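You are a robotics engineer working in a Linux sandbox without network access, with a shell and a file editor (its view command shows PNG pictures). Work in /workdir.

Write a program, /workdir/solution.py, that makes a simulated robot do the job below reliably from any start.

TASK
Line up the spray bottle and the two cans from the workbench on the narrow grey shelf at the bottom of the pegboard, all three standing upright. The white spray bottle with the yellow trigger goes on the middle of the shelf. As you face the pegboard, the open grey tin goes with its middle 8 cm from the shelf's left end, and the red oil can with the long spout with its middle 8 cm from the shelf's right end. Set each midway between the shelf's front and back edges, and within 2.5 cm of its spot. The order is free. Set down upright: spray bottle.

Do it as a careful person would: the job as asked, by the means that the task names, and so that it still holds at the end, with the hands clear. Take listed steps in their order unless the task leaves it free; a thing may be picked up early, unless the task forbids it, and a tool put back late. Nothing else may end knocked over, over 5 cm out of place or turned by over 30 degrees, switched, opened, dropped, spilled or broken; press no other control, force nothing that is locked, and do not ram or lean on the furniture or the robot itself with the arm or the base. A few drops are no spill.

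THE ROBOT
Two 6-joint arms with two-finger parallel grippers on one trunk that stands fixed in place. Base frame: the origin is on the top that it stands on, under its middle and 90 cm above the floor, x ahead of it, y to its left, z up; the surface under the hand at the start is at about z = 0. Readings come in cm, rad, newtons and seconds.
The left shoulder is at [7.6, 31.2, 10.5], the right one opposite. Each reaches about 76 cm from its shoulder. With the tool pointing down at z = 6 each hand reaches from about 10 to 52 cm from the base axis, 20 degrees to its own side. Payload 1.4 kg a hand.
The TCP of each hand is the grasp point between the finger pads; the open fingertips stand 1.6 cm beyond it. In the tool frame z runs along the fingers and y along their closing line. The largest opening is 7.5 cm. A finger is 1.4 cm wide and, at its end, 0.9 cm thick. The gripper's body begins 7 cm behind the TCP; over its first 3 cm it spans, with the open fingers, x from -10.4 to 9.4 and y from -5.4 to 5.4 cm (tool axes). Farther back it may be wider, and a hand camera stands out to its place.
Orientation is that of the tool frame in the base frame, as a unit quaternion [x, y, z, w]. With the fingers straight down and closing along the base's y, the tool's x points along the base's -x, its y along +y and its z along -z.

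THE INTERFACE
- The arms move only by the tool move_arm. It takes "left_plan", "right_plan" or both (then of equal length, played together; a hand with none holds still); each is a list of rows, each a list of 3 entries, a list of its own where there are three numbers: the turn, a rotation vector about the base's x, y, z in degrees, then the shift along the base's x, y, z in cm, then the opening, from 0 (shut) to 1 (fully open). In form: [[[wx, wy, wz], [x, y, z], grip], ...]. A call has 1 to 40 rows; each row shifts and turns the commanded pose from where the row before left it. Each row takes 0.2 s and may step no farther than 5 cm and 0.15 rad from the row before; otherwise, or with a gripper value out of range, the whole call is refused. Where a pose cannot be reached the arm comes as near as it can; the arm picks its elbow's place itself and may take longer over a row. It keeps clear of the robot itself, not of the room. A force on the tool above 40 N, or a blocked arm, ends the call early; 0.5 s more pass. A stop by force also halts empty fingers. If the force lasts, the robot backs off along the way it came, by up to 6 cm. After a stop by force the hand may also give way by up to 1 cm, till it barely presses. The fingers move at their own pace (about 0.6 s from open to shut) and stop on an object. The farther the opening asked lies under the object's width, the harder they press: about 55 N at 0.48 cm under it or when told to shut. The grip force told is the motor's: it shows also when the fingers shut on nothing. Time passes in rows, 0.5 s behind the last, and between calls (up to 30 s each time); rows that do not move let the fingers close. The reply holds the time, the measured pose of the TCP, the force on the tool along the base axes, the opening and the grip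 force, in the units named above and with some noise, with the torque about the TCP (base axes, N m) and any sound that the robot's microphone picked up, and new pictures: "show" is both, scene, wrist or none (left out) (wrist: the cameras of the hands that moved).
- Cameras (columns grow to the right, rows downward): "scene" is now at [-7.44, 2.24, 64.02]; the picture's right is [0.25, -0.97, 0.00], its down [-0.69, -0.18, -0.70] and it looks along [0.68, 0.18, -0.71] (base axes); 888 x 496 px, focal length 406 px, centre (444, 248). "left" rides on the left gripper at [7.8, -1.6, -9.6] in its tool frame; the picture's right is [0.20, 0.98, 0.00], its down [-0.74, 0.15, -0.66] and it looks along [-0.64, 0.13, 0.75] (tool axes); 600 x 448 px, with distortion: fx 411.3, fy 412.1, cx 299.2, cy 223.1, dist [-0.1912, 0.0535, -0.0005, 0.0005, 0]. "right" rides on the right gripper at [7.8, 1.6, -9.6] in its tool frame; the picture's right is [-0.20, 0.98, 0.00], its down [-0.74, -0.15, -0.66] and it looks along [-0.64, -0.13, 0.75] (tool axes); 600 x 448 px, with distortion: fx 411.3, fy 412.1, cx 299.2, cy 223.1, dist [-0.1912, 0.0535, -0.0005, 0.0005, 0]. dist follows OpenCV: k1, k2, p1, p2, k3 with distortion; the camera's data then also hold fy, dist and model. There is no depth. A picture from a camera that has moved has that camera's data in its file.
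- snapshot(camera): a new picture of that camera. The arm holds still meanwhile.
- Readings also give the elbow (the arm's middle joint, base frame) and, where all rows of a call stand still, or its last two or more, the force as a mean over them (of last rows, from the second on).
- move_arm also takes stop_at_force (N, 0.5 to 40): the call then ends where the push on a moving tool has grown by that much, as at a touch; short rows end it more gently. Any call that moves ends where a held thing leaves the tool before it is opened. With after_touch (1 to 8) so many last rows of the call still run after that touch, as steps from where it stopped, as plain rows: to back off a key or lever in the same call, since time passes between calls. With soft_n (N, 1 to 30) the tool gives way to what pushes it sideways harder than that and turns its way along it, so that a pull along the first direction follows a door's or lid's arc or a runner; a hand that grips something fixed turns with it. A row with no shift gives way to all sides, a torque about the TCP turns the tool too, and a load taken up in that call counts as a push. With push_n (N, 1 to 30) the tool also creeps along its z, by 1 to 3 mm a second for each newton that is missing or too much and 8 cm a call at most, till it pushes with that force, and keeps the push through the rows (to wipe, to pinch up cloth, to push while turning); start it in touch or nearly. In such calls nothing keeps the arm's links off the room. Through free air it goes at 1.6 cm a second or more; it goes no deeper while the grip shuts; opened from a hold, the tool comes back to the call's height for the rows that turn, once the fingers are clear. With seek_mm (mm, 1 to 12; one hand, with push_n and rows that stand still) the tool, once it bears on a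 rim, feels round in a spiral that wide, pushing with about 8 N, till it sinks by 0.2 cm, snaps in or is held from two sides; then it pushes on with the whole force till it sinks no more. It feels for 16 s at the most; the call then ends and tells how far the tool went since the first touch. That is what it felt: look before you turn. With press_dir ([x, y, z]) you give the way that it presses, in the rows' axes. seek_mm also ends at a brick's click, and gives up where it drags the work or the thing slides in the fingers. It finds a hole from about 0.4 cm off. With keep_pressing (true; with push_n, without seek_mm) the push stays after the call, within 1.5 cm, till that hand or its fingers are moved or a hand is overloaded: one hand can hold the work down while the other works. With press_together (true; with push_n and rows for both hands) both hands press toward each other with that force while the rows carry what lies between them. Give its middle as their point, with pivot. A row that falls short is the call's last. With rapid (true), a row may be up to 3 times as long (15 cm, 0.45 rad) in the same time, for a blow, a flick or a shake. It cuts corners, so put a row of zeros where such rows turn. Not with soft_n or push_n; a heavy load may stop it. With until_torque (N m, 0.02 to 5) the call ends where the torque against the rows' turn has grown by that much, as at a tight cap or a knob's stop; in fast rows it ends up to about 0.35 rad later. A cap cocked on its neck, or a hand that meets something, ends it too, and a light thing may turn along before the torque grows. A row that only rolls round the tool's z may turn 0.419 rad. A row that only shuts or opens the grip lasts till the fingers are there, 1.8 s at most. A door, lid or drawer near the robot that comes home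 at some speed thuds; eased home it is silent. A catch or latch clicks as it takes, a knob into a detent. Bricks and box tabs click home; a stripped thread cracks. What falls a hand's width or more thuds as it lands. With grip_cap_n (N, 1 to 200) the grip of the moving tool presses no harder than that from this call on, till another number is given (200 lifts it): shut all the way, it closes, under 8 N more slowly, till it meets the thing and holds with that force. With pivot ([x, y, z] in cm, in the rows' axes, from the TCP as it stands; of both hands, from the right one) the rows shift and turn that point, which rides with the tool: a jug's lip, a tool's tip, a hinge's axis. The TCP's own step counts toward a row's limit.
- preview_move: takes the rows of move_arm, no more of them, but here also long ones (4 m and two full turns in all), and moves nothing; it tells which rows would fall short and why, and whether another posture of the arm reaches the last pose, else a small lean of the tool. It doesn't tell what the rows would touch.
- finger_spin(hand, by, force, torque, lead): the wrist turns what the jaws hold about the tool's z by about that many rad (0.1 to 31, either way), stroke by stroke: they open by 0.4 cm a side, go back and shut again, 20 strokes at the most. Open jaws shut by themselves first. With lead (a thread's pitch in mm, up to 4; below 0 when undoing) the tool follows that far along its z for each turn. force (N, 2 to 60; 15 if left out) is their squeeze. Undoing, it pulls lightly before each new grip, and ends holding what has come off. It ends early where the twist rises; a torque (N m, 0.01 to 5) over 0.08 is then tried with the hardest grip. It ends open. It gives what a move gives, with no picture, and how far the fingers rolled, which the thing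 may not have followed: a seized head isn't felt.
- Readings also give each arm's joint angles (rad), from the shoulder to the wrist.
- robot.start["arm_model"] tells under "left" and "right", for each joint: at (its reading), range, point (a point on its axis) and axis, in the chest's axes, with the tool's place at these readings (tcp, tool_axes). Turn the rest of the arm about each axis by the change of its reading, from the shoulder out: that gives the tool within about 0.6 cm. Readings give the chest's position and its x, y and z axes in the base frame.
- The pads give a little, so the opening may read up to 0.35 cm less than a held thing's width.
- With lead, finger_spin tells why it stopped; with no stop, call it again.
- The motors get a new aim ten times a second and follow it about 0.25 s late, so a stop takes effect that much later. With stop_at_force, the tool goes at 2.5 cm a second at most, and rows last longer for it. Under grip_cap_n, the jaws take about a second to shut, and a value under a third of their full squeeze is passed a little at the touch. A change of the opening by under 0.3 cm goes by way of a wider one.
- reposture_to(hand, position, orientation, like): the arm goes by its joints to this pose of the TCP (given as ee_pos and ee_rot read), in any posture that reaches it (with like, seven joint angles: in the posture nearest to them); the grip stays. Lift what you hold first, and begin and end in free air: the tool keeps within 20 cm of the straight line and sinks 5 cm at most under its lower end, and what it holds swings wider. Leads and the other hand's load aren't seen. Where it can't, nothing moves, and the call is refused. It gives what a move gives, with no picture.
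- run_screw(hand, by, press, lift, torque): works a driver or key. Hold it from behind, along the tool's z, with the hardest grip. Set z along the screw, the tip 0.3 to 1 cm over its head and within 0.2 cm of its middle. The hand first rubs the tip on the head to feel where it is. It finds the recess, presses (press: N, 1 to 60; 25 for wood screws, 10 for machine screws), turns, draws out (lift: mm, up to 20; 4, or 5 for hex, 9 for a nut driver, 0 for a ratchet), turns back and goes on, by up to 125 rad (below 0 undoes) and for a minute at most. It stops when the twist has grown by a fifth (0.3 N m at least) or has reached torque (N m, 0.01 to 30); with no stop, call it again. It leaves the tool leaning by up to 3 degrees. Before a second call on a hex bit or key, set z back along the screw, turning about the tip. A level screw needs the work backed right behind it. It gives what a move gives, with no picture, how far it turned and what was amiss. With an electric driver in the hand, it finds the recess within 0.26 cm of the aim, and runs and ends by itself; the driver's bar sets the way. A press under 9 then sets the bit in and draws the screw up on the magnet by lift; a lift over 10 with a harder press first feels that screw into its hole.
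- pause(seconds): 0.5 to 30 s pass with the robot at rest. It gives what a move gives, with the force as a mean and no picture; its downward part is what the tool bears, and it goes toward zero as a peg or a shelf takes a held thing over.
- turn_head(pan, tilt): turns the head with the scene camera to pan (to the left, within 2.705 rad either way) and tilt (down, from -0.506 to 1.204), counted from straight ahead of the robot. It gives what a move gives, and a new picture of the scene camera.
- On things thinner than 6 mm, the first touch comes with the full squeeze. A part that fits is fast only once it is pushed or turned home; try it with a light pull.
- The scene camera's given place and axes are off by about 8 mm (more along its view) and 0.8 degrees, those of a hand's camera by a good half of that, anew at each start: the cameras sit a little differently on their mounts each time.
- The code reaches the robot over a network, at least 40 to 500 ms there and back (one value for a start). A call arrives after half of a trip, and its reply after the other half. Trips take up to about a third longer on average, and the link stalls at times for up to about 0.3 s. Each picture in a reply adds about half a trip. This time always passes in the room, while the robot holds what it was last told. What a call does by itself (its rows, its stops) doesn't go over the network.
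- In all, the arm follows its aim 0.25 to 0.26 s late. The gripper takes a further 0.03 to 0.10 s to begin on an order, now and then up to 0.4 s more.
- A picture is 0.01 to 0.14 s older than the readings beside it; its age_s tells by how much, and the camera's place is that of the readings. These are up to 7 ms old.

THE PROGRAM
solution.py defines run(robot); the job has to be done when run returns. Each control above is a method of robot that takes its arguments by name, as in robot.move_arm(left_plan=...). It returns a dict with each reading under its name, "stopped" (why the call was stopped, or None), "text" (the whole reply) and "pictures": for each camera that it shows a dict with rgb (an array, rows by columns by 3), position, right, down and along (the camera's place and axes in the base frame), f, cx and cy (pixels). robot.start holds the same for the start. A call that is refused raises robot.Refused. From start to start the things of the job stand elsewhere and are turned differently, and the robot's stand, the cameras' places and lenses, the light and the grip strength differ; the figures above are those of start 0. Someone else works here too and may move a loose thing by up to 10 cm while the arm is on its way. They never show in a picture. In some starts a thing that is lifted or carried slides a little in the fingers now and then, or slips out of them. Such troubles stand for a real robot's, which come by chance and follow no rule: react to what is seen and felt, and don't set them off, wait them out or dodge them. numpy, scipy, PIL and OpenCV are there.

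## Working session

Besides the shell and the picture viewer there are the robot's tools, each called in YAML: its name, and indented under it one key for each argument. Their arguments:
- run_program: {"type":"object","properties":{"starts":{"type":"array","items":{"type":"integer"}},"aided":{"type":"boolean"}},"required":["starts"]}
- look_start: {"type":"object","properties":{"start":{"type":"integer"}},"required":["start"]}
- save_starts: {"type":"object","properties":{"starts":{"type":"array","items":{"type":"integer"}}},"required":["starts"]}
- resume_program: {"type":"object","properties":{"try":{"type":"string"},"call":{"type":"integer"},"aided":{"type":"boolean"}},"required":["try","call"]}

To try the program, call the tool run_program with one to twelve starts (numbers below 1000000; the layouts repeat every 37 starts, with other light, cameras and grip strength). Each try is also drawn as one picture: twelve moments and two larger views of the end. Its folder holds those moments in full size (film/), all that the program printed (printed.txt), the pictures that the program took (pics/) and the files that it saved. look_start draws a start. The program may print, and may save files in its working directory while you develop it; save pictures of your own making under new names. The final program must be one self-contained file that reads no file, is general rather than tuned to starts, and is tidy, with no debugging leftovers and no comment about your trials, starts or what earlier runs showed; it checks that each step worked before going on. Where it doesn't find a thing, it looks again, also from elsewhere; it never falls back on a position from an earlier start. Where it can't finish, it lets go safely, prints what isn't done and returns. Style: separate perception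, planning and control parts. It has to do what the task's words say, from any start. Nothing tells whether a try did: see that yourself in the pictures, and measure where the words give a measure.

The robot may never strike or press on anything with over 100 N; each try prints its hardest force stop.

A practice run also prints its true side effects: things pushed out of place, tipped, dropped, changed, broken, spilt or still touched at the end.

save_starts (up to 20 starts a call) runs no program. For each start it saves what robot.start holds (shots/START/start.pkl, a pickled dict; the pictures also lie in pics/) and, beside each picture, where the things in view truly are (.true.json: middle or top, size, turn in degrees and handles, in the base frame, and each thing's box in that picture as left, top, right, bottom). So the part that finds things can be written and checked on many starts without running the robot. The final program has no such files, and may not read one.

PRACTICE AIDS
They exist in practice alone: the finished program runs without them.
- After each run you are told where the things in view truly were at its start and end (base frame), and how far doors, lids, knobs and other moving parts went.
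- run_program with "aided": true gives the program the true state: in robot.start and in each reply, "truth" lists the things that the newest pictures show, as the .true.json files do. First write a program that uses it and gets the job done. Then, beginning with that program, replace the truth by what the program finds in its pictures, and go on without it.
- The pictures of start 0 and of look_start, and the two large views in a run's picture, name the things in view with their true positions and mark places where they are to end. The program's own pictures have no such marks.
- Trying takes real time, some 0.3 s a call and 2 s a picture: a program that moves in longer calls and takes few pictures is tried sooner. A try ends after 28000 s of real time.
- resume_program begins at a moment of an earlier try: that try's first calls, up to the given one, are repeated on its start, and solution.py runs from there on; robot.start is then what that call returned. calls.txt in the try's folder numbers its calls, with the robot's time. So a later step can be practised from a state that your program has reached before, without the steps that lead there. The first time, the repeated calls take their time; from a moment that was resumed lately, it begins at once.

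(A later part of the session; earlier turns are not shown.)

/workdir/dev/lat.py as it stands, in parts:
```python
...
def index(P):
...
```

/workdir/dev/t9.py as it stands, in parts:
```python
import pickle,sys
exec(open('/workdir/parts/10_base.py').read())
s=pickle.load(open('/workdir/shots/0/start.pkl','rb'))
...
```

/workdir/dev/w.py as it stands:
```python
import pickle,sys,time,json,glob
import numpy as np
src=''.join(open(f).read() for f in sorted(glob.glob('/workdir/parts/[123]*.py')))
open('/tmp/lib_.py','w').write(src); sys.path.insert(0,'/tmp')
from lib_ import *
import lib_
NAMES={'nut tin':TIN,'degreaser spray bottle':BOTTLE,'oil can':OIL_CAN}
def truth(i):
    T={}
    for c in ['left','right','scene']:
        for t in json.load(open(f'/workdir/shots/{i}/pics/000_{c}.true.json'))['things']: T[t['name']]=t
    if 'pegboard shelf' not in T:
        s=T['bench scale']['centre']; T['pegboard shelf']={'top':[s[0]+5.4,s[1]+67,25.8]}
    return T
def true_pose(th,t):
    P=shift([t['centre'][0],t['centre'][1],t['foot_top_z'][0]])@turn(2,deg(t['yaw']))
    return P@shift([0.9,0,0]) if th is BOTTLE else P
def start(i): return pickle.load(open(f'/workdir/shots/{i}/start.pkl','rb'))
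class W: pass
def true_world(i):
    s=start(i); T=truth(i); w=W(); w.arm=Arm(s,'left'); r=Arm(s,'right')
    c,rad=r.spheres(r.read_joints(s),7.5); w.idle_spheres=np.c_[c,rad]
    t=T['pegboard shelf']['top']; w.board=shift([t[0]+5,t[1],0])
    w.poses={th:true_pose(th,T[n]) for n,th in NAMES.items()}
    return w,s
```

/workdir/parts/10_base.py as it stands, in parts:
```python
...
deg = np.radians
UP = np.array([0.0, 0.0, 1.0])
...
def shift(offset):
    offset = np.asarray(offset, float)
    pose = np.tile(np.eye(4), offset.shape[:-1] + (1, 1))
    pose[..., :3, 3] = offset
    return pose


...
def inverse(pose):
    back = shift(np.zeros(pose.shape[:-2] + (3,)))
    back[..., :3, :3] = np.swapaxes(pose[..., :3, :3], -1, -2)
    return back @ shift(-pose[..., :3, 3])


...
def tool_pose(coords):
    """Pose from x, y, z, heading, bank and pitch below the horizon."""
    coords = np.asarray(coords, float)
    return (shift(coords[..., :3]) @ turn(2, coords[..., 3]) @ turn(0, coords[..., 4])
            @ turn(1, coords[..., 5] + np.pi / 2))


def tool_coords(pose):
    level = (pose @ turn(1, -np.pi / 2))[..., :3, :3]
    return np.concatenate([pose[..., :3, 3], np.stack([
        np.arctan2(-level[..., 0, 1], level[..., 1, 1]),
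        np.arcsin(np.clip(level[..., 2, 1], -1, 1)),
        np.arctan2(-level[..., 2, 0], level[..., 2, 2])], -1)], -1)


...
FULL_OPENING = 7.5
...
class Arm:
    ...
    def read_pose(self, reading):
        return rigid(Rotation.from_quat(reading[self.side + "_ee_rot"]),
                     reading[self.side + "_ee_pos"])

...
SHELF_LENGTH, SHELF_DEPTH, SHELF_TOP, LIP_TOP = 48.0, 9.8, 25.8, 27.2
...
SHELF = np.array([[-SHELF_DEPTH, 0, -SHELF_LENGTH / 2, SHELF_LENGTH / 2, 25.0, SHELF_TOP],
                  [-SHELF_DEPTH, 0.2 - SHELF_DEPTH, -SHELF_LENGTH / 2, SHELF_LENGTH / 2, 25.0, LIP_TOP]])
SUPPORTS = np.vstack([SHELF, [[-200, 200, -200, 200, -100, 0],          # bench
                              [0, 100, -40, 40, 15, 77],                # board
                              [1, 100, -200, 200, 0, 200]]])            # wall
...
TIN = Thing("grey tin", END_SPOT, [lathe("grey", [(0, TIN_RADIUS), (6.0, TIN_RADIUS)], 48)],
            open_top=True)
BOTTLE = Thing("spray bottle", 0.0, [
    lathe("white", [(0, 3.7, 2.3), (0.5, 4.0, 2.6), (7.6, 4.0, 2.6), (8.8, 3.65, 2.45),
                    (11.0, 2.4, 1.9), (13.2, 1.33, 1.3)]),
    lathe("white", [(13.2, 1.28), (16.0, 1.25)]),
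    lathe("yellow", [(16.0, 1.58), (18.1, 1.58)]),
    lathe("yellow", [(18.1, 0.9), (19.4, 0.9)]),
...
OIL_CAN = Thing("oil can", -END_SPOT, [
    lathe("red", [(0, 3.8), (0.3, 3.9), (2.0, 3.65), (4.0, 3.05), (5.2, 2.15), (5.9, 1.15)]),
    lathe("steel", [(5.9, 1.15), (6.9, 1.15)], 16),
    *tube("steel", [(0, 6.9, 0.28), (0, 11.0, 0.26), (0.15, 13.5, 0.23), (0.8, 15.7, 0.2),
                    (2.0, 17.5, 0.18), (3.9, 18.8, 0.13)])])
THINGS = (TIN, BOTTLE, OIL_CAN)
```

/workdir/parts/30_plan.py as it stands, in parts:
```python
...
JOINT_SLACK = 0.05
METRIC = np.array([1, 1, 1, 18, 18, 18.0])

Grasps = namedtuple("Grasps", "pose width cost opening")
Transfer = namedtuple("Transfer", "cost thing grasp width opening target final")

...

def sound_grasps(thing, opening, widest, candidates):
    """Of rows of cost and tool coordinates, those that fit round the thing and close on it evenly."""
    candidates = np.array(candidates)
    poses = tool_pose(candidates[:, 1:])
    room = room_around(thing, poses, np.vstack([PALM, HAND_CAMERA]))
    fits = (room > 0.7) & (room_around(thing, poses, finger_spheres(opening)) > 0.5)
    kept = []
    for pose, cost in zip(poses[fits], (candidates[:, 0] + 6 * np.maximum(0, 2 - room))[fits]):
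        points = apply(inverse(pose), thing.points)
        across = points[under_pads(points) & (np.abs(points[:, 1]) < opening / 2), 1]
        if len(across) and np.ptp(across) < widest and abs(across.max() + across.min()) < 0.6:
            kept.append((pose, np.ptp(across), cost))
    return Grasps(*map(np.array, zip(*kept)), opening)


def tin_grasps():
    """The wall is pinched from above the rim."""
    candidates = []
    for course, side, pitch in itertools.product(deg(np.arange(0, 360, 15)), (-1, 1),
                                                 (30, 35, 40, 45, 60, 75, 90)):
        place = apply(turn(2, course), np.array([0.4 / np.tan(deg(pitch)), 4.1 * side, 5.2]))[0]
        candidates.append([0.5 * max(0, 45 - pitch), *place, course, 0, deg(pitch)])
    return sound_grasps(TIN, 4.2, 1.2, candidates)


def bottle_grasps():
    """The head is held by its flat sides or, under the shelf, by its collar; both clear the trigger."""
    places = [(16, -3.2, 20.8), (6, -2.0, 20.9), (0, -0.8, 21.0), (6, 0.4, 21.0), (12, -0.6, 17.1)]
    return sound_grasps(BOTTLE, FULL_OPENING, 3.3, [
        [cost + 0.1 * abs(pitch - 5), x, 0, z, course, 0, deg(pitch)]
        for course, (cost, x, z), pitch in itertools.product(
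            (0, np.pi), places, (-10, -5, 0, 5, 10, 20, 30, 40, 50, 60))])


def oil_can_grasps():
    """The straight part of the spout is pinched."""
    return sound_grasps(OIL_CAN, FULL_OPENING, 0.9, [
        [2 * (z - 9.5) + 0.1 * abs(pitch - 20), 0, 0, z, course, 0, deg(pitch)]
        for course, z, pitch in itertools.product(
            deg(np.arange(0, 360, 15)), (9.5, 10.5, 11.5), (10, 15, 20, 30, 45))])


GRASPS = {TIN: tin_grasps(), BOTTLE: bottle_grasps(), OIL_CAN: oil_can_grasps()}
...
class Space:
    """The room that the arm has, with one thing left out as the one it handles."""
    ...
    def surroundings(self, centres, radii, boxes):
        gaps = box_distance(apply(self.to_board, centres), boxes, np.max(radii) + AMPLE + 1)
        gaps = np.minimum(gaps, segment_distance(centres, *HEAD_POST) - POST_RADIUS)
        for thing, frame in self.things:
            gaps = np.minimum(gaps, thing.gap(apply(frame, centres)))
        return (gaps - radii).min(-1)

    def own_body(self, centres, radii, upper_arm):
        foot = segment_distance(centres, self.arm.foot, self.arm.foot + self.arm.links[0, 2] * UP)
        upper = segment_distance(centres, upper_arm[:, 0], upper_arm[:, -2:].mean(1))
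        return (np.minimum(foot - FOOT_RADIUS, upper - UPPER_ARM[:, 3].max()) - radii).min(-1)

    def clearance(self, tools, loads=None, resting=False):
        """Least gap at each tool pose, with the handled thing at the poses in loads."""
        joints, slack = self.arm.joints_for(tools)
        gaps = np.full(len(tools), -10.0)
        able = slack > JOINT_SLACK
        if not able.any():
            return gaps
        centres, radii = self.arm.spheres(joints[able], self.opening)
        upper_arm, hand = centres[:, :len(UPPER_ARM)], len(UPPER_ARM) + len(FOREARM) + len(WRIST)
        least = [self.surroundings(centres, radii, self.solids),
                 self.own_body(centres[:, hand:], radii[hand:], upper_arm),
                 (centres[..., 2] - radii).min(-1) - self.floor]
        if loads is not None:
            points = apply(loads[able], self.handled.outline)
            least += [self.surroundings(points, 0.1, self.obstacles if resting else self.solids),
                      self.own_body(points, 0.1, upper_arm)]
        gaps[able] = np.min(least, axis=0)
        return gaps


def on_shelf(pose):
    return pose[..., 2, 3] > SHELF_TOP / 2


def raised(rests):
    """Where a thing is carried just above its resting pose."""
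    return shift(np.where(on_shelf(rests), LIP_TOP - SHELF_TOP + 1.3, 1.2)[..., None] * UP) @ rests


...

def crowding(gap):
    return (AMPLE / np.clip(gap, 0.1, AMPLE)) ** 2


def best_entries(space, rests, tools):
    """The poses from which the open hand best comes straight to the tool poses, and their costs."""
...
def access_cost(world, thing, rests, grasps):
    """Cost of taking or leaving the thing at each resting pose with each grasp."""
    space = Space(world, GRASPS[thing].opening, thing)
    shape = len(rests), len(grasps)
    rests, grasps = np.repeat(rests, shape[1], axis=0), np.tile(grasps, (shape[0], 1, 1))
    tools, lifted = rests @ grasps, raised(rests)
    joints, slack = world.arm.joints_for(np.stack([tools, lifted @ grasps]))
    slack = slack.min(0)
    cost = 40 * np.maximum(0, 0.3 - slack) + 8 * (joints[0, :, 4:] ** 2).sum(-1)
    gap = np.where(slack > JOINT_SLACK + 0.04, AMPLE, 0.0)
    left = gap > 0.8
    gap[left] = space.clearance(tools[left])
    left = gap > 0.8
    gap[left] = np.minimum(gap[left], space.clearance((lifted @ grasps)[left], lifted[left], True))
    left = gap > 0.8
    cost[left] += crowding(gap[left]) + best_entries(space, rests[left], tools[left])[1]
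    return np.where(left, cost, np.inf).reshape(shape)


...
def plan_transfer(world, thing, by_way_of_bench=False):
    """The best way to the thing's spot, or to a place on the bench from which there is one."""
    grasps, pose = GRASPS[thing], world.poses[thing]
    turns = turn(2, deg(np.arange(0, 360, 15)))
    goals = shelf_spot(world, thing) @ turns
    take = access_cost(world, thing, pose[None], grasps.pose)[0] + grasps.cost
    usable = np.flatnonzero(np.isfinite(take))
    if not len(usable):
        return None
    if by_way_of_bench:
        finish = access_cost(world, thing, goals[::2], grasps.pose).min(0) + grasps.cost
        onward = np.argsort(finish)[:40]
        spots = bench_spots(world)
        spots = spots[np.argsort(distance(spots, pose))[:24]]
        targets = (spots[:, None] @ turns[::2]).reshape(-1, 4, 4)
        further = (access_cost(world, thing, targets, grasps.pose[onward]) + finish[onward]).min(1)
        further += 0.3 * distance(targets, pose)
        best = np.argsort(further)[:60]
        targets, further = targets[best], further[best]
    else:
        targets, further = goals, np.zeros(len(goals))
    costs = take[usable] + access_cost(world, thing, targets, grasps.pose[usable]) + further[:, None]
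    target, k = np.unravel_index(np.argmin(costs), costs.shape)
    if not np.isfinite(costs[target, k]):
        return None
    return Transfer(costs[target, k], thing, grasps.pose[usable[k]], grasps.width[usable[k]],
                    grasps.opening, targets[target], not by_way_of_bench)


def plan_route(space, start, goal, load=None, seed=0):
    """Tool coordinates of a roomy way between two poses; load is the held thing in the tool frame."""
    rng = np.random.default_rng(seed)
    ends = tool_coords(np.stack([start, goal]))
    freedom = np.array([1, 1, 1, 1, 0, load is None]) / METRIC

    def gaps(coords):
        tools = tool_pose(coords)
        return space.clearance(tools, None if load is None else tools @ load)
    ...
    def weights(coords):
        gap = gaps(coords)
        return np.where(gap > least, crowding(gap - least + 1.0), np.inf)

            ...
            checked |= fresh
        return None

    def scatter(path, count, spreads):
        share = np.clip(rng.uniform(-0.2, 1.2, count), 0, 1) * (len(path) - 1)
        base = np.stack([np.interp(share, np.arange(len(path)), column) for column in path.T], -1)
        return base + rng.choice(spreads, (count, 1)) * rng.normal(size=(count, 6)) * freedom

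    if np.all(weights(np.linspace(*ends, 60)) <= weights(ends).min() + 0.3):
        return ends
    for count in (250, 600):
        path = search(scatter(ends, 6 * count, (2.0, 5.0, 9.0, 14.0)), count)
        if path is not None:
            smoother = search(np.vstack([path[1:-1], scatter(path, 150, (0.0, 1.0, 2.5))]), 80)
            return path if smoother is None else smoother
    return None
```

```bash
cd /workdir; python3 - <<'E'
s=open('parts/30_plan.py').read()
s=s.replace('''Grasps = namedtuple("Grasps", "pose width cost opening")
Transfer = namedtuple("Transfer", "cost thing grasp width opening target final")''','''Grasps = namedtuple("Grasps", "pose width cost wide narrow")
Transfer = namedtuple("Transfer", "cost thing grasp width target final")''')
s=s.replace("def sound_grasps(thing, opening, widest, candidates):","def sound_grasps(thing, opening, narrow, widest, candidates):")
s=s.replace("return Grasps(*map(np.array, zip(*kept)), opening)","return Grasps(*map(np.array, zip(*kept)), opening, narrow)")
s=s.replace("sound_grasps(TIN, 4.2, 1.2,","sound_grasps(TIN, 4.2, 3.2, 1.2,").replace("sound_grasps(BOTTLE, FULL_OPENING, 3.3,","sound_grasps(BOTTLE, FULL_OPENING, 6.0, 3.3,").replace("sound_grasps(OIL_CAN, FULL_OPENING, 0.9,","sound_grasps(OIL_CAN, 6.5, 3.2, 0.9,")
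s=s.replace("(30, 35, 40, 45, 60, 75, 90)","(30, 33, 36, 39, 42, 45, 60, 75)").replace("4.1 * side, 5.2]","4.1 * side, 5.3]")
s=s.replace('''        least = [self.surroundings(centres, radii, self.solids),
                 self.own_body(centres[:, hand:], radii[hand:], upper_arm),
                 (centres[..., 2] - radii).min(-1) - self.floor]''','''        least = [self.surroundings(centres, radii, self.solids),
                 self.own_body(centres[:, hand:], radii[hand:], upper_arm),
                 1.5 * ((centres[..., 2] - radii).min(-1) - self.floor)]''')
s=s.replace('''                      self.own_body(points, 0.1, upper_arm)]
''','''                      self.own_body(points, 0.1, upper_arm)]
            least += [] if resting else [points[..., 2].min(-1)]
''')
old=s[s.index("def raised("):s.index("def crowding(")]
new='''def opening_at(thing, rest):
    """How far the hand is open beside a thing; there is less room on the shelf."""
    return GRASPS[thing].narrow if on_shelf(rest) else GRASPS[thing].wide


def raised(thing, rests):
    """Where a thing is carried just above its resting pose: over the lip, or clear under the shelf."""
    lift = np.where(on_shelf(rests), LIP_TOP - SHELF_TOP + 1.1, min(2.5, (SHELF[0, 4] - thing.height) / 2))
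    return shift(lift[..., None] * UP) @ rests


def standing_off(world, thing, rest):
    """Where the free carrying of a thing begins or ends."""
    return shift(-2.5 * on_shelf(rest) * world.board[:3, 0]) @ raised(thing, rest)


'''
s=s.replace(old,new)
s=s.replace("space = Space(world, GRASPS[thing].opening, thing)","space = Space(world, opening_at(thing, rests[0]), thing)").replace("rests @ grasps, raised(rests)","rests @ grasps, raised(thing, rests)")
s=s.replace("cost = 40 * np.maximum(0, 0.3 - slack) + 8 * (joints[0, :, 4:] ** 2).sum(-1)","cost = 30 * np.maximum(0, 0.2 - slack) + 5 * (joints[0, :, 4:] ** 2).sum(-1)")
s=s.replace("""grasps.width[usable[k]],
                    grasps.opening, targets[target], not by_way_of_bench)""","""grasps.width[usable[k]],
                    targets[target], not by_way_of_bench)""")
s=s.replace("    if np.all(weights(np.linspace(*ends, 60)) <= weights(ends).min() + 0.3):","    if weights(np.linspace(*ends, 60)).mean() < 1.3:")
s=s.replace('''def plan_route(''','''def look_poses(world):
    """Poses beside the things, from which the hand camera sees the board's lower left corner."""
    x, y = world.arm.foot[:2]
    return tool_pose([[x + out * np.cos(deg(swing)), y + out * np.sin(deg(swing)), z, deg(course), 0, deg(pitch)]
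                      for out, swing, z, course, pitch in LOOKOUTS])


def plan_route(''')
s=s.replace("METRIC = ","LOOKOUTS = [(26, 45, 33, 15, 42)]\nMETRIC = ",1)
open('parts/30_plan.py','w').write(s)
s=open('parts/10_base.py').read()
s=s.replace('''SUPPORTS = np.vstack([SHELF, [[-200, 200, -200, 200, -100, 0],          # bench
                              [0, 100''','''SUPPORTS = np.vstack([SHELF, [[0, 100''')
open('parts/10_base.py','w').write(s)
E
cat > dev/p1.py <<'E'
import time; t0=time.time()
from w import *
np.set_printoptions(suppress=True,precision=1,linewidth=200)
def co(P):
    c=tool_coords(P); c[3:]=np.degrees(c[3:]); return c
def pinfo(space,path,load):
    if path is None: return 'NO ROUTE'
    L=np.vstack([np.linspace(a,b,20) for a,b in zip(path,path[1:])]); T=tool_pose(L)
    g=space.clearance(T,None if load is None else T@load)
    return 'n%d l%2.0f %.1f/%.1f/%.1f'%(len(path),np.linalg.norm(np.diff(path,axis=0)*METRIC,axis=1).sum(),g[0],g.min(),g[-1])
for i in (map(int,sys.argv[1:]) if sys.argv[1:] else range(37)):
    w,s=true_world(i); cur=w.arm.read_pose(s); todo=list(THINGS); home=look_poses(w)[0]
    sp=Space(w,7.5); print('start',i,pinfo(sp,plan_route(sp,cur,home),None))
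    while todo:
        t0=time.time()
        pl=[p for p in (plan_transfer(w,t) for t in todo) if p]
        if not pl: pl=[p for p in (plan_transfer(w,t,True) for t in todo) if p]
        if not pl: print('   STUCK',[t.name for t in todo]); break
        p=min(pl,key=lambda p:p.cost); t1=time.time(); th=p.thing
        pick=w.poses[th]@p.grasp; op=opening_at(th,w.poses[th])
        sp=Space(w,op); ent=best_entries(Space(w,op,th),w.poses[th][None],pick[None])[0][0]; r1=plan_route(sp,home,ent); t2=time.time()
        sp2=Space(w,p.width,th); place=p.target@p.grasp
        r2=plan_route(sp2,standing_off(w,th,w.poses[th])@p.grasp,standing_off(w,th,p.target)@p.grasp,inverse(p.grasp)); t3=time.time()
        w.poses[th]=p.target; op=opening_at(th,p.target); cur=best_entries(Space(w,op,th),p.target[None],place[None])[0][0]
        sp3=Space(w,op); r3=plan_route(sp3,cur,home)
        print(' %-4s%s %2.0f'%(th.name[:3],' ' if p.final else 'STG',p.cost),co(pick)[[2,3,5]].round().astype(int),co(place)[3].round(),'|',pinfo(sp,r1,None),'|',pinfo(sp2,r2,inverse(p.grasp)),'|',pinfo(sp3,r3,None))
        if p.final: todo.remove(th)
E
cd dev;  export OMP_NUM_THREADS=1; (python3 p1.py $(seq 0 18) > /tmp/a.txt &  python3 p1.py $(seq 19 36) > /tmp/b.txt; wait); cat /tmp/a.txt /tmp/b.txt | cut -c1-170
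```

```text
start 0 n2 l26 5.5/5.5/5.5
 spr   12 [21  5  0] -0.0 | n6 l38 5.5/2.8/2.9 | n8 l45 1.2/1.0/1.0 | n8 l39 2.2/2.2/5.1
 oil   22 [ 10 -31  10] 30.0 | n2 l56 5.1/5.0/5.2 | n7 l53 2.5/1.0/1.0 | n2 l46 4.6/4.2/5.1
 gre   40 [ 5  6 30] 15.0 | n6 l32 5.1/0.7/0.7 | n9 l51 1.0/1.0/1.0 | n7 l28 2.3/2.3/5.0
start 1 n2 l27 5.3/5.3/5.5
 spr   14 [21  0  0] -0.0 | n7 l42 5.5/2.6/2.9 | n8 l45 1.2/1.0/1.0 | n7 l34 2.2/2.2/4.8
 gre   14 [ 5 13 33] 15.0 | n6 l33 4.8/1.1/1.1 | n7 l54 2.5/1.0/1.0 | n7 l20 0.7/0.7/4.8
 oil   29 [10 -6 10] 30.0 | n2 l51 4.8/3.5/4.0 | n9 l51 0.4/0.4/1.0 | n2 l41 4.3/3.7/4.8
start 2 n2 l32 2.0/2.0/5.5
 gre   12 [ 5  9 36] 15.0 | n6 l30 5.5/1.1/1.1 | n8 l45 2.5/1.0/1.0 | n6 l26 1.1/1.1/5.0
 spr   13 [21  0  0] -0.0 | n8 l43 5.0/2.9/2.9 | n8 l44 1.2/1.0/1.0 | n7 l39 2.2/2.2/5.0
 oil   18 [ 10 -15  10] 30.0 | n2 l47 5.0/4.1/4.1 | n9 l51 2.5/1.0/1.0 | n2 l48 4.3/4.1/5.0
start 3 n2 l25 5.5/5.5/5.5
 oil   29 [ 10 -17  10] 15.0 | n6 l72 5.5/4.1/4.1 | n7 l48 2.5/1.0/1.0 | n2 l49 4.4/4.3/5.5
 spr   35 [21  0 10] -15.0 | n2 l35 5.5/2.9/3.7 | n8 l45 1.3/1.0/1.0 | n7 l42 2.2/1.9/4.8
   STUCK ['grey tin']
start 4 n2 l32 2.5/2.5/5.5
 spr   11 [21  0  0] -0.0 | n6 l43 5.5/2.5/2.9 | n8 l44 1.2/1.0/1.0 | n7 l39 2.2/2.2/5.1
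 gre   12 [ 5  7 36] 15.0 | n6 l30 5.1/1.1/1.1 | n7 l43 2.5/1.0/1.0 | n6 l26 1.1/1.1/5.1
 oil   17 [ 10 -29  10] 30.0 | n2 l50 5.1/4.1/4.1 | n8 l47 2.5/1.0/1.0 | n2 l48 4.5/4.1/5.1
start 5 n2 l32 2.5/2.5/5.5
 gre   12 [ 5 10 36] 15.0 | n6 l30 5.5/1.1/1.1 | n8 l44 2.5/1.0/1.0 | n7 l27 1.1/1.1/5.5
 oil   29 [ 10 -13  10] 15.0 | n6 l61 5.5/3.2/3.2 | n7 l53 1.8/1.0/1.0 | n2 l51 4.4/4.4/5.5
 spr   32 [ 17   0 -10] -0.0 | n7 l52 5.5/3.4/3.6 | n10 l51 1.2/1.0/1.0 | n7 l41 2.8/2.5/5.5
start 6 n2 l25 5.5/5.5/5.5
 gre   12 [ 5 17 36] 15.0 | n6 l27 5.5/1.1/1.1 | n8 l44 2.5/1.0/1.0 | n7 l21 1.1/1.1/5.5
 oil   20 [ 10 -26  15] 30.0 | n6 l67 5.5/3.3/3.3 | n7 l52 2.5/1.0/1.0 | n2 l41 4.4/4.2/5.5
 spr STG 31 [21  0 50] -30.0 | n2 l32 5.5/2.5/3.4 | n7 l19 1.2/1.2/1.2 | n7 l39 3.3/2.9/4.8
 spr    9 [ 21 -30   0] -0.0 | n7 l43 4.8/2.2/2.9 | n9 l47 1.2/1.0/1.0 | n7 l34 2.2/2.2/4.8
start 7 n7 l33 0.9/0.9/5.5
 spr   13 [21  1  0] -0.0 | n6 l39 5.5/2.6/2.9 | n8 l46 1.2/1.0/1.0 | n7 l34 2.2/2.2/4.9
 oil   15 [10 -6 10] 30.0 | n2 l41 4.9/4.1/4.1 | n7 l47 2.5/1.0/1.0 | n2 l40 4.4/4.4/4.9
 gre   20 [ 5 38 30] 30.0 | n6 l26 4.9/0.8/0.8 | n8 l43 2.5/1.0/1.0 | n2 l24 0.7/0.7/4.9
start 8 n2 l27 5.5/5.5/5.5
 gre   12 [ 5  3 36] 15.0 | n6 l30 5.5/1.1/1.1 | n8 l42 2.5/1.0/1.0 | n6 l24 1.1/1.1/4.9
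 spr   13 [21  0  0] -0.0 | n6 l45 4.9/2.4/2.9 | n10 l44 1.2/1.0/1.0 | n7 l42 2.2/2.2/4.9
 oil   28 [ 10 -84  10] 15.0 | n2 l63 4.9/3.3/4.1 | n9 l57 2.5/1.0/1.0 | n2 l49 4.3/4.1/4.9
start 9 n2 l25 5.5/5.5/5.5
 spr   12 [21  0  0] -0.0 | n6 l44 5.5/2.7/2.9 | n9 l43 1.2/1.0/1.0 | n7 l42 2.2/2.2/5.5
 gre   16 [  5 -23  36] 15.0 | n6 l30 5.5/1.1/1.1 | n8 l45 2.5/1.0/1.0 | n6 l24 1.1/1.1/5.5
 oil   30 [ 10 -12  10] 15.0 | n2 l56 5.5/3.0/3.7 | n9 l48 0.6/0.6/1.0 | n2 l49 4.5/4.4/5.5
start 10 n2 l26 5.5/5.5/5.5
 gre   12 [ 5  2 36] 15.0 | n6 l29 5.5/1.1/1.1 | n8 l45 2.5/1.0/1.0 | n6 l22 1.1/1.1/5.0
 spr   13 [21  0  0] -0.0 | n6 l46 5.0/2.4/2.9 | n8 l48 1.2/1.0/1.0 | n7 l38 2.2/2.2/5.0
 oil   19 [ 10 -72  10] 30.0 | n2 l61 5.0/3.2/4.1 | n8 l63 2.5/1.0/1.0 | n2 l46 4.3/3.8/5.0
start 11 n2 l32 2.6/2.6/5.5
 spr   11 [21  0  0] -0.0 | n6 l42 5.5/2.7/2.9 | n8 l47 1.2/1.0/1.0 | n7 l34 2.2/2.2/4.9
 oil   18 [10  3 10] 30.0 | n2 l51 4.9/4.1/4.1 | n8 l48 2.5/1.0/1.0 | n2 l40 4.3/4.3/4.9
 gre   21 [ 5 -8 30] 30.0 | n6 l32 4.9/0.8/0.8 | n9 l52 2.5/1.0/1.0 | n6 l26 0.7/0.7/4.9
start 12 n6 l28 4.9/4.8/4.8
 spr   10 [21  0  0] -0.0 | n6 l32 4.8/2.8/3.2 | n10 l46 1.2/1.0/1.0 | n2 l31 2.4/2.4/4.9
 oil   14 [ 10 -32  15] 30.0 | n2 l42 4.9/4.8/5.3 | n7 l50 2.5/1.0/1.0 | n2 l40 4.6/4.4/4.9
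 gre   20 [ 5 26 30] 30.0 | n6 l29 4.9/0.8/0.8 | n8 l44 2.5/1.0/1.0 | n6 l26 0.7/0.7/4.9
start 13 n2 l25 4.8/4.8/4.8
 spr   11 [21  0  0] 15.0 | n6 l33 4.8/2.9/3.2 | n9 l52 1.2/1.0/1.0 | n6 l27 2.4/2.4/4.8
 gre   23 [ 5 24 33] 30.0 | n6 l26 4.8/1.1/1.1 | n8 l44 2.5/1.0/1.0 | n7 l23 1.1/1.1/4.8
 oil   49 [ 10 -80  10] 30.0 | n7 l52 4.8/0.4/0.4 | n7 l58 2.5/1.0/1.0 | n2 l33 4.3/4.1/4.8
start 14 n7 l29 1.3/1.3/5.5
 spr   13 [21  0 10] 15.0 | n6 l26 5.5/2.7/2.9 | n8 l48 1.3/1.0/1.0 | n7 l29 2.2/2.0/4.8
 oil   19 [ 10 -11  20] 30.0 | n7 l43 4.8/3.5/3.5 | n7 l46 2.5/1.0/1.0 | n2 l33 4.3/4.3/4.8
 gre   20 [ 5 36 33] 30.0 | n6 l26 4.8/1.1/1.1 | n7 l43 2.5/1.0/1.0 | n7 l25 1.1/1.1/4.8
start 15 n8 l44 0.7/0.7/5.5
 spr   17 [21 -1  0] -0.0 | n2 l22 5.5/3.3/3.3 | n8 l44 1.2/1.0/1.0 | n7 l34 2.2/2.2/4.9
 oil   19 [ 10 -11  20] 30.0 | n6 l43 4.9/4.8/5.1 | n7 l47 2.5/1.0/1.0 | n2 l39 4.4/4.4/4.9
 gre   20 [ 5  7 30] 30.0 | n6 l33 4.9/0.7/0.7 | n8 l53 2.5/1.0/1.0 | n2 l24 0.7/0.7/4.9
start 16 n2 l32 2.6/2.6/5.5
 gre   12 [ 5  4 36] 15.0 | n6 l33 5.5/1.1/1.1 | n7 l45 2.5/1.0/1.0 | n6 l26 1.1/1.1/4.8
 oil   23 [10 -3 10] 30.0 | n7 l82 4.8/4.1/4.1 | n7 l50 2.5/1.0/1.0 | n2 l48 4.4/4.1/4.8
 spr   28 [21  0  0] -0.0 | n2 l38 4.8/2.9/3.2 | n8 l48 1.2/1.0/1.0 | n7 l39 2.2/2.2/4.8
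start 17 n2 l25 5.5/5.5/5.5
 spr   13 [21  0  0] -0.0 | n6 l44 5.5/2.4/2.9 | n8 l48 1.2/1.0/1.0 | n8 l39 2.2/2.2/5.1
 gre   13 [ 5 -8 36] 15.0 | n6 l29 5.1/1.1/1.2 | n9 l44 2.5/1.0/1.0 | n6 l22 1.1/1.1/5.1
 oil   19 [ 10 -47  10] 30.0 | n2 l62 5.1/4.1/4.1 | n8 l55 2.5/1.0/1.0 | n2 l46 4.5/3.9/5.1
start 18 n2 l33 2.2/2.2/5.5
 spr   11 [21  0  0] -0.0 | n6 l42 5.5/3.1/3.2 | n10 l46 1.2/1.0/1.0 | n7 l37 2.4/2.2/5.1
 gre   12 [ 5 11 36] 15.0 | n6 l28 5.1/1.1/1.1 | n7 l42 2.5/1.0/1.0 | n6 l26 1.1/1.1/5.1
 oil   18 [ 10 -29  10] 30.0 | n2 l53 5.1/4.1/4.1 | n8 l52 2.5/1.0/1.0 | n2 l48 4.4/4.0/5.1
start 19 n2 l32 2.0/2.0/5.5
 gre   12 [ 5 -7 33] 15.0 | n2 l36 5.5/1.1/1.1 | n9 l49 2.5/1.0/1.0 | n7 l27 1.1/1.1/5.5
 spr   13 [21  0  0] -0.0 | n7 l43 5.5/2.9/2.9 | n8 l44 1.2/1.0/1.0 | n7 l43 2.2/2.2/5.5
 oil   33 [ 10 -13  10] 15.0 | n2 l54 5.5/4.1/4.1 | n8 l45 2.5/1.0/1.0 | n2 l51 4.2/4.2/5.5
start 20 n2 l32 2.5/2.5/5.5
 spr   12 [21  0  0] -0.0 | n6 l44 5.5/2.4/2.9 | n8 l45 1.2/1.0/1.0 | n7 l39 2.2/2.2/5.1
 gre   17 [ 5  5 30] 15.0 | n6 l38 5.1/0.7/0.8 | n9 l54 2.0/1.0/1.0 | n5 l24 0.7/0.7/5.0
 oil   26 [ 10 -74  10] 30.0 | n6 l63 5.0/2.9/2.9 | n9 l57 1.6/1.0/1.0 | n2 l48 4.3/4.1/5.0
start 21 n6 l28 4.8/4.8/4.8
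 spr   12 [21  0  5] 15.0 | n6 l31 4.8/2.7/3.2 | n9 l47 1.2/1.0/1.0 | n7 l33 2.4/2.4/5.2
 oil   15 [ 10 -17  10] 30.0 | n2 l40 5.2/4.1/4.1 | n6 l51 2.5/1.0/1.0 | n2 l40 4.4/4.4/5.2
 gre   22 [ 5 30 30] 30.0 | n6 l30 5.2/0.8/0.8 | n8 l45 2.5/1.0/1.0 | n2 l24 0.7/0.7/5.2
start 22 n6 l27 1.3/1.3/5.5
 gre   18 [  5 -23  36] 15.0 | n6 l30 5.5/1.1/1.1 | n8 l46 2.5/1.0/1.0 | n6 l22 1.1/1.1/5.5
 spr   22 [ 21   0 -10] -0.0 | n6 l48 5.5/3.0/3.3 | n10 l51 1.3/1.0/1.0 | n7 l36 2.5/2.3/5.1
 oil   25 [10 -4 10] 30.0 | n2 l59 5.1/4.0/4.0 | n8 l47 2.5/1.0/1.0 | n2 l46 4.4/3.7/5.1
start 23 n2 l31 2.4/2.4/5.5
 gre   20 [ 5  8 30] 30.0 | n6 l29 5.5/0.8/0.8 | n8 l47 2.5/1.0/1.0 | n6 l26 0.7/0.7/5.0
 oil   21 [10  0 10] 30.0 | n6 l41 5.0/3.7/4.8 | n7 l47 2.5/1.0/1.0 | n2 l40 4.4/4.4/5.0
 spr   12 [21  0  0] -0.0 | n6 l44 5.0/2.7/2.9 | n8 l50 1.2/1.0/1.0 | n7 l34 2.2/2.2/4.9
start 24 n2 l32 2.9/2.9/5.5
 spr   11 [21  0  0] -0.0 | n6 l44 5.5/2.7/2.9 | n9 l44 1.2/1.0/1.0 | n7 l39 2.2/2.2/5.1
 gre   12 [ 5  9 36] 15.0 | n6 l28 5.1/1.1/1.1 | n8 l42 2.5/1.0/1.0 | n6 l26 1.1/1.1/5.1
 oil   20 [10 -6 10] 30.0 | n2 l49 5.1/4.0/4.0 | n7 l53 2.1/1.0/1.0 | n2 l48 4.4/4.0/5.1
start 25 n2 l32 2.9/2.9/5.5
 gre   12 [ 5  7 36] 15.0 | n6 l30 5.5/1.1/1.1 | n8 l42 2.5/1.0/1.0 | n6 l26 1.1/1.1/4.8
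 spr   13 [21  0  0] -0.0 | n7 l44 4.8/2.9/2.9 | n8 l44 1.2/1.0/1.0 | n7 l39 2.2/2.2/4.8
 oil   18 [ 10 -20  10] 30.0 | n2 l49 4.8/4.1/4.1 | n8 l50 2.5/1.0/1.0 | n2 l48 4.4/4.0/4.8
start 26 n2 l26 5.3/5.3/5.4
 spr   12 [21  0  0] 15.0 | n6 l36 5.4/2.9/3.2 | n10 l53 1.2/1.0/1.0 | n6 l27 2.4/2.4/4.8
 gre   19 [ 5 24 33] 30.0 | n6 l26 4.8/1.1/1.1 | n7 l45 2.5/1.0/1.0 | n7 l23 1.1/1.1/4.8
 oil   23 [ 10 -15  20] 30.0 | n7 l48 4.8/2.0/2.0 | n7 l48 2.5/1.0/1.0 | n2 l33 4.4/4.3/4.8
start 27 n6 l27 1.3/1.3/5.5
 spr   12 [21  0  0] -0.0 | n6 l44 5.5/2.7/2.9 | n8 l47 1.2/1.0/1.0 | n7 l34 2.2/2.2/4.8
 gre   12 [ 5 13 36] 15.0 | n6 l27 4.8/1.1/1.1 | n8 l45 2.5/1.0/1.0 | n6 l22 1.1/1.1/4.8
 oil   18 [ 10 -32  10] 30.0 | n2 l55 4.8/3.7/4.1 | n7 l53 2.5/1.0/1.0 | n2 l41 4.4/3.9/4.8
start 28 n2 l25 5.5/5.5/5.5
 gre   19 [  5 -38  36] 15.0 | n6 l33 5.5/1.1/1.1 | n8 l47 2.5/1.0/1.0 | n6 l24 1.1/1.1/5.5
 oil   36 [ 10 -30  10] 15.0 | n7 l68 5.5/2.2/2.2 | n8 l50 2.5/1.0/1.0 | n2 l49 4.5/4.3/4.9
 spr STG 41 [21  0 40] -30.0 | n2 l35 4.9/2.5/3.5 | n7 l20 1.2/1.2/1.2 | n7 l41 2.9/2.5/4.8
 spr   10 [ 21 -30   0] -0.0 | n7 l43 4.8/2.2/2.9 | n8 l45 1.2/1.0/1.0 | n7 l42 2.2/2.2/4.9
start 29 n2 l32 2.6/2.6/5.5
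 gre   12 [ 5 16 36] 15.0 | n6 l30 5.5/1.1/1.1 | n8 l44 2.5/1.0/1.0 | n6 l26 1.1/1.1/5.5
 oil   17 [ 10 -53  10] 30.0 | n2 l61 5.5/4.1/4.1 | n7 l55 2.5/1.0/1.0 | n2 l48 4.4/4.2/5.5
 spr   27 [21  0  0] -0.0 | n2 l47 5.5/2.5/3.6 | n11 l54 1.2/1.0/1.0 | n2 l35 2.9/2.8/5.1
start 30 n2 l25 5.5/5.5/5.5
 gre   12 [ 5 22 36] 15.0 | n6 l27 5.5/1.1/1.1 | n8 l45 2.5/1.0/1.0 | n6 l22 1.1/1.1/5.5
 spr   16 [21  0 10] -0.0 | n6 l40 5.5/2.7/2.9 | n8 l45 1.3/1.0/1.0 | n7 l34 2.2/2.2/4.8
 oil   26 [ 10 -15  10] 30.0 | n2 l56 4.8/4.1/4.1 | n8 l50 2.5/1.0/1.0 | n2 l41 4.2/3.8/4.8
start 31 n7 l32 1.5/1.5/5.5
 spr   11 [21  0  0] -0.0 | n6 l41 5.5/2.7/2.9 | n8 l47 1.2/1.0/1.0 | n7 l34 2.2/2.2/4.9
 oil   15 [ 10 -30  15] 30.0 | n2 l53 4.9/4.8/5.3 | n9 l55 2.5/1.0/1.0 | n2 l40 4.6/4.6/4.9
 gre   21 [ 5 21 30] 30.0 | n6 l26 4.9/0.7/0.7 | n7 l42 2.5/1.0/1.0 | n6 l26 0.7/0.7/4.9
start 32 n2 l32 2.6/2.6/5.5
 gre   12 [ 5  8 36] 15.0 | n7 l36 5.5/1.1/1.1 | n8 l46 2.5/1.0/1.0 | n6 l26 1.1/1.1/5.0
 oil   18 [ 10 -39  10] 30.0 | n2 l60 5.0/4.0/4.0 | n7 l56 2.5/1.0/1.0 | n2 l48 4.5/4.1/5.0
 spr   22 [ 21   0 -10] -0.0 | n7 l51 5.0/3.0/3.3 | n10 l56 1.3/1.0/1.0 | n6 l37 2.5/2.3/5.0
start 33 n2 l25 5.5/5.5/5.5
 gre   18 [  5 -45  36] 15.0 | n7 l41 5.5/1.1/1.1 | n9 l52 2.5/1.0/1.0 | n6 l24 1.1/1.1/5.5
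 oil   27 [ 10 -32  10] 15.0 | n2 l61 5.5/3.4/4.1 | n9 l46 2.5/1.0/1.0 | n2 l49 4.4/4.3/5.5
 spr   33 [17  0 -5] -0.0 | n7 l50 5.5/3.4/3.6 | n10 l50 1.2/1.0/1.0 | n7 l40 2.8/2.8/5.5
start 34 n8 l49 1.6/1.6/5.5
 oil   18 [ 10 -16  20] 30.0 | n6 l46 5.5/4.2/4.4 | n7 l45 2.5/1.0/1.0 | n2 l40 4.3/4.3/5.5
 spr STG 21 [21  0 40] 30.0 | n5 l18 5.5/2.6/2.9 | n7 l16 1.2/1.2/1.2 | n2 l14 2.9/2.2/5.4
 spr   10 [21 30  0] -0.0 | n6 l27 5.4/2.7/2.9 | n9 l46 1.2/1.0/1.0 | n7 l34 2.2/2.2/4.9
   STUCK ['grey tin']
start 35 n2 l32 2.5/2.5/5.5
 gre   15 [ 5  6 30] 15.0 | n6 l37 5.5/0.7/0.7 | n8 l54 2.5/1.0/1.0 | n6 l25 0.7/0.7/4.8
 spr   16 [21  0 -5] -0.0 | n7 l47 4.8/3.1/3.2 | n11 l53 1.2/1.0/1.0 | n7 l37 2.4/2.3/4.8
 oil   20 [ 10 -21  10] 30.0 | n2 l59 4.8/4.1/4.1 | n9 l48 2.5/1.0/1.0 | n2 l48 4.4/4.0/4.8
start 36 n2 l26 4.8/4.8/5.5
 spr   14 [21  0  0] -0.0 | n7 l48 5.5/2.7/2.9 | n8 l47 1.2/1.0/1.0 | n7 l34 2.2/2.2/4.8
 gre   16 [ 5  3 36] 15.0 | n6 l25 4.8/1.1/1.1 | n7 l42 2.5/1.0/1.0 | n6 l21 1.1/1.1/4.8
 oil   21 [ 10 -10  10] 30.0 | n2 l46 4.8/4.0/4.0 | n7 l48 2.0/1.0/1.0 | n2 l41 4.4/3.9/4.8
```

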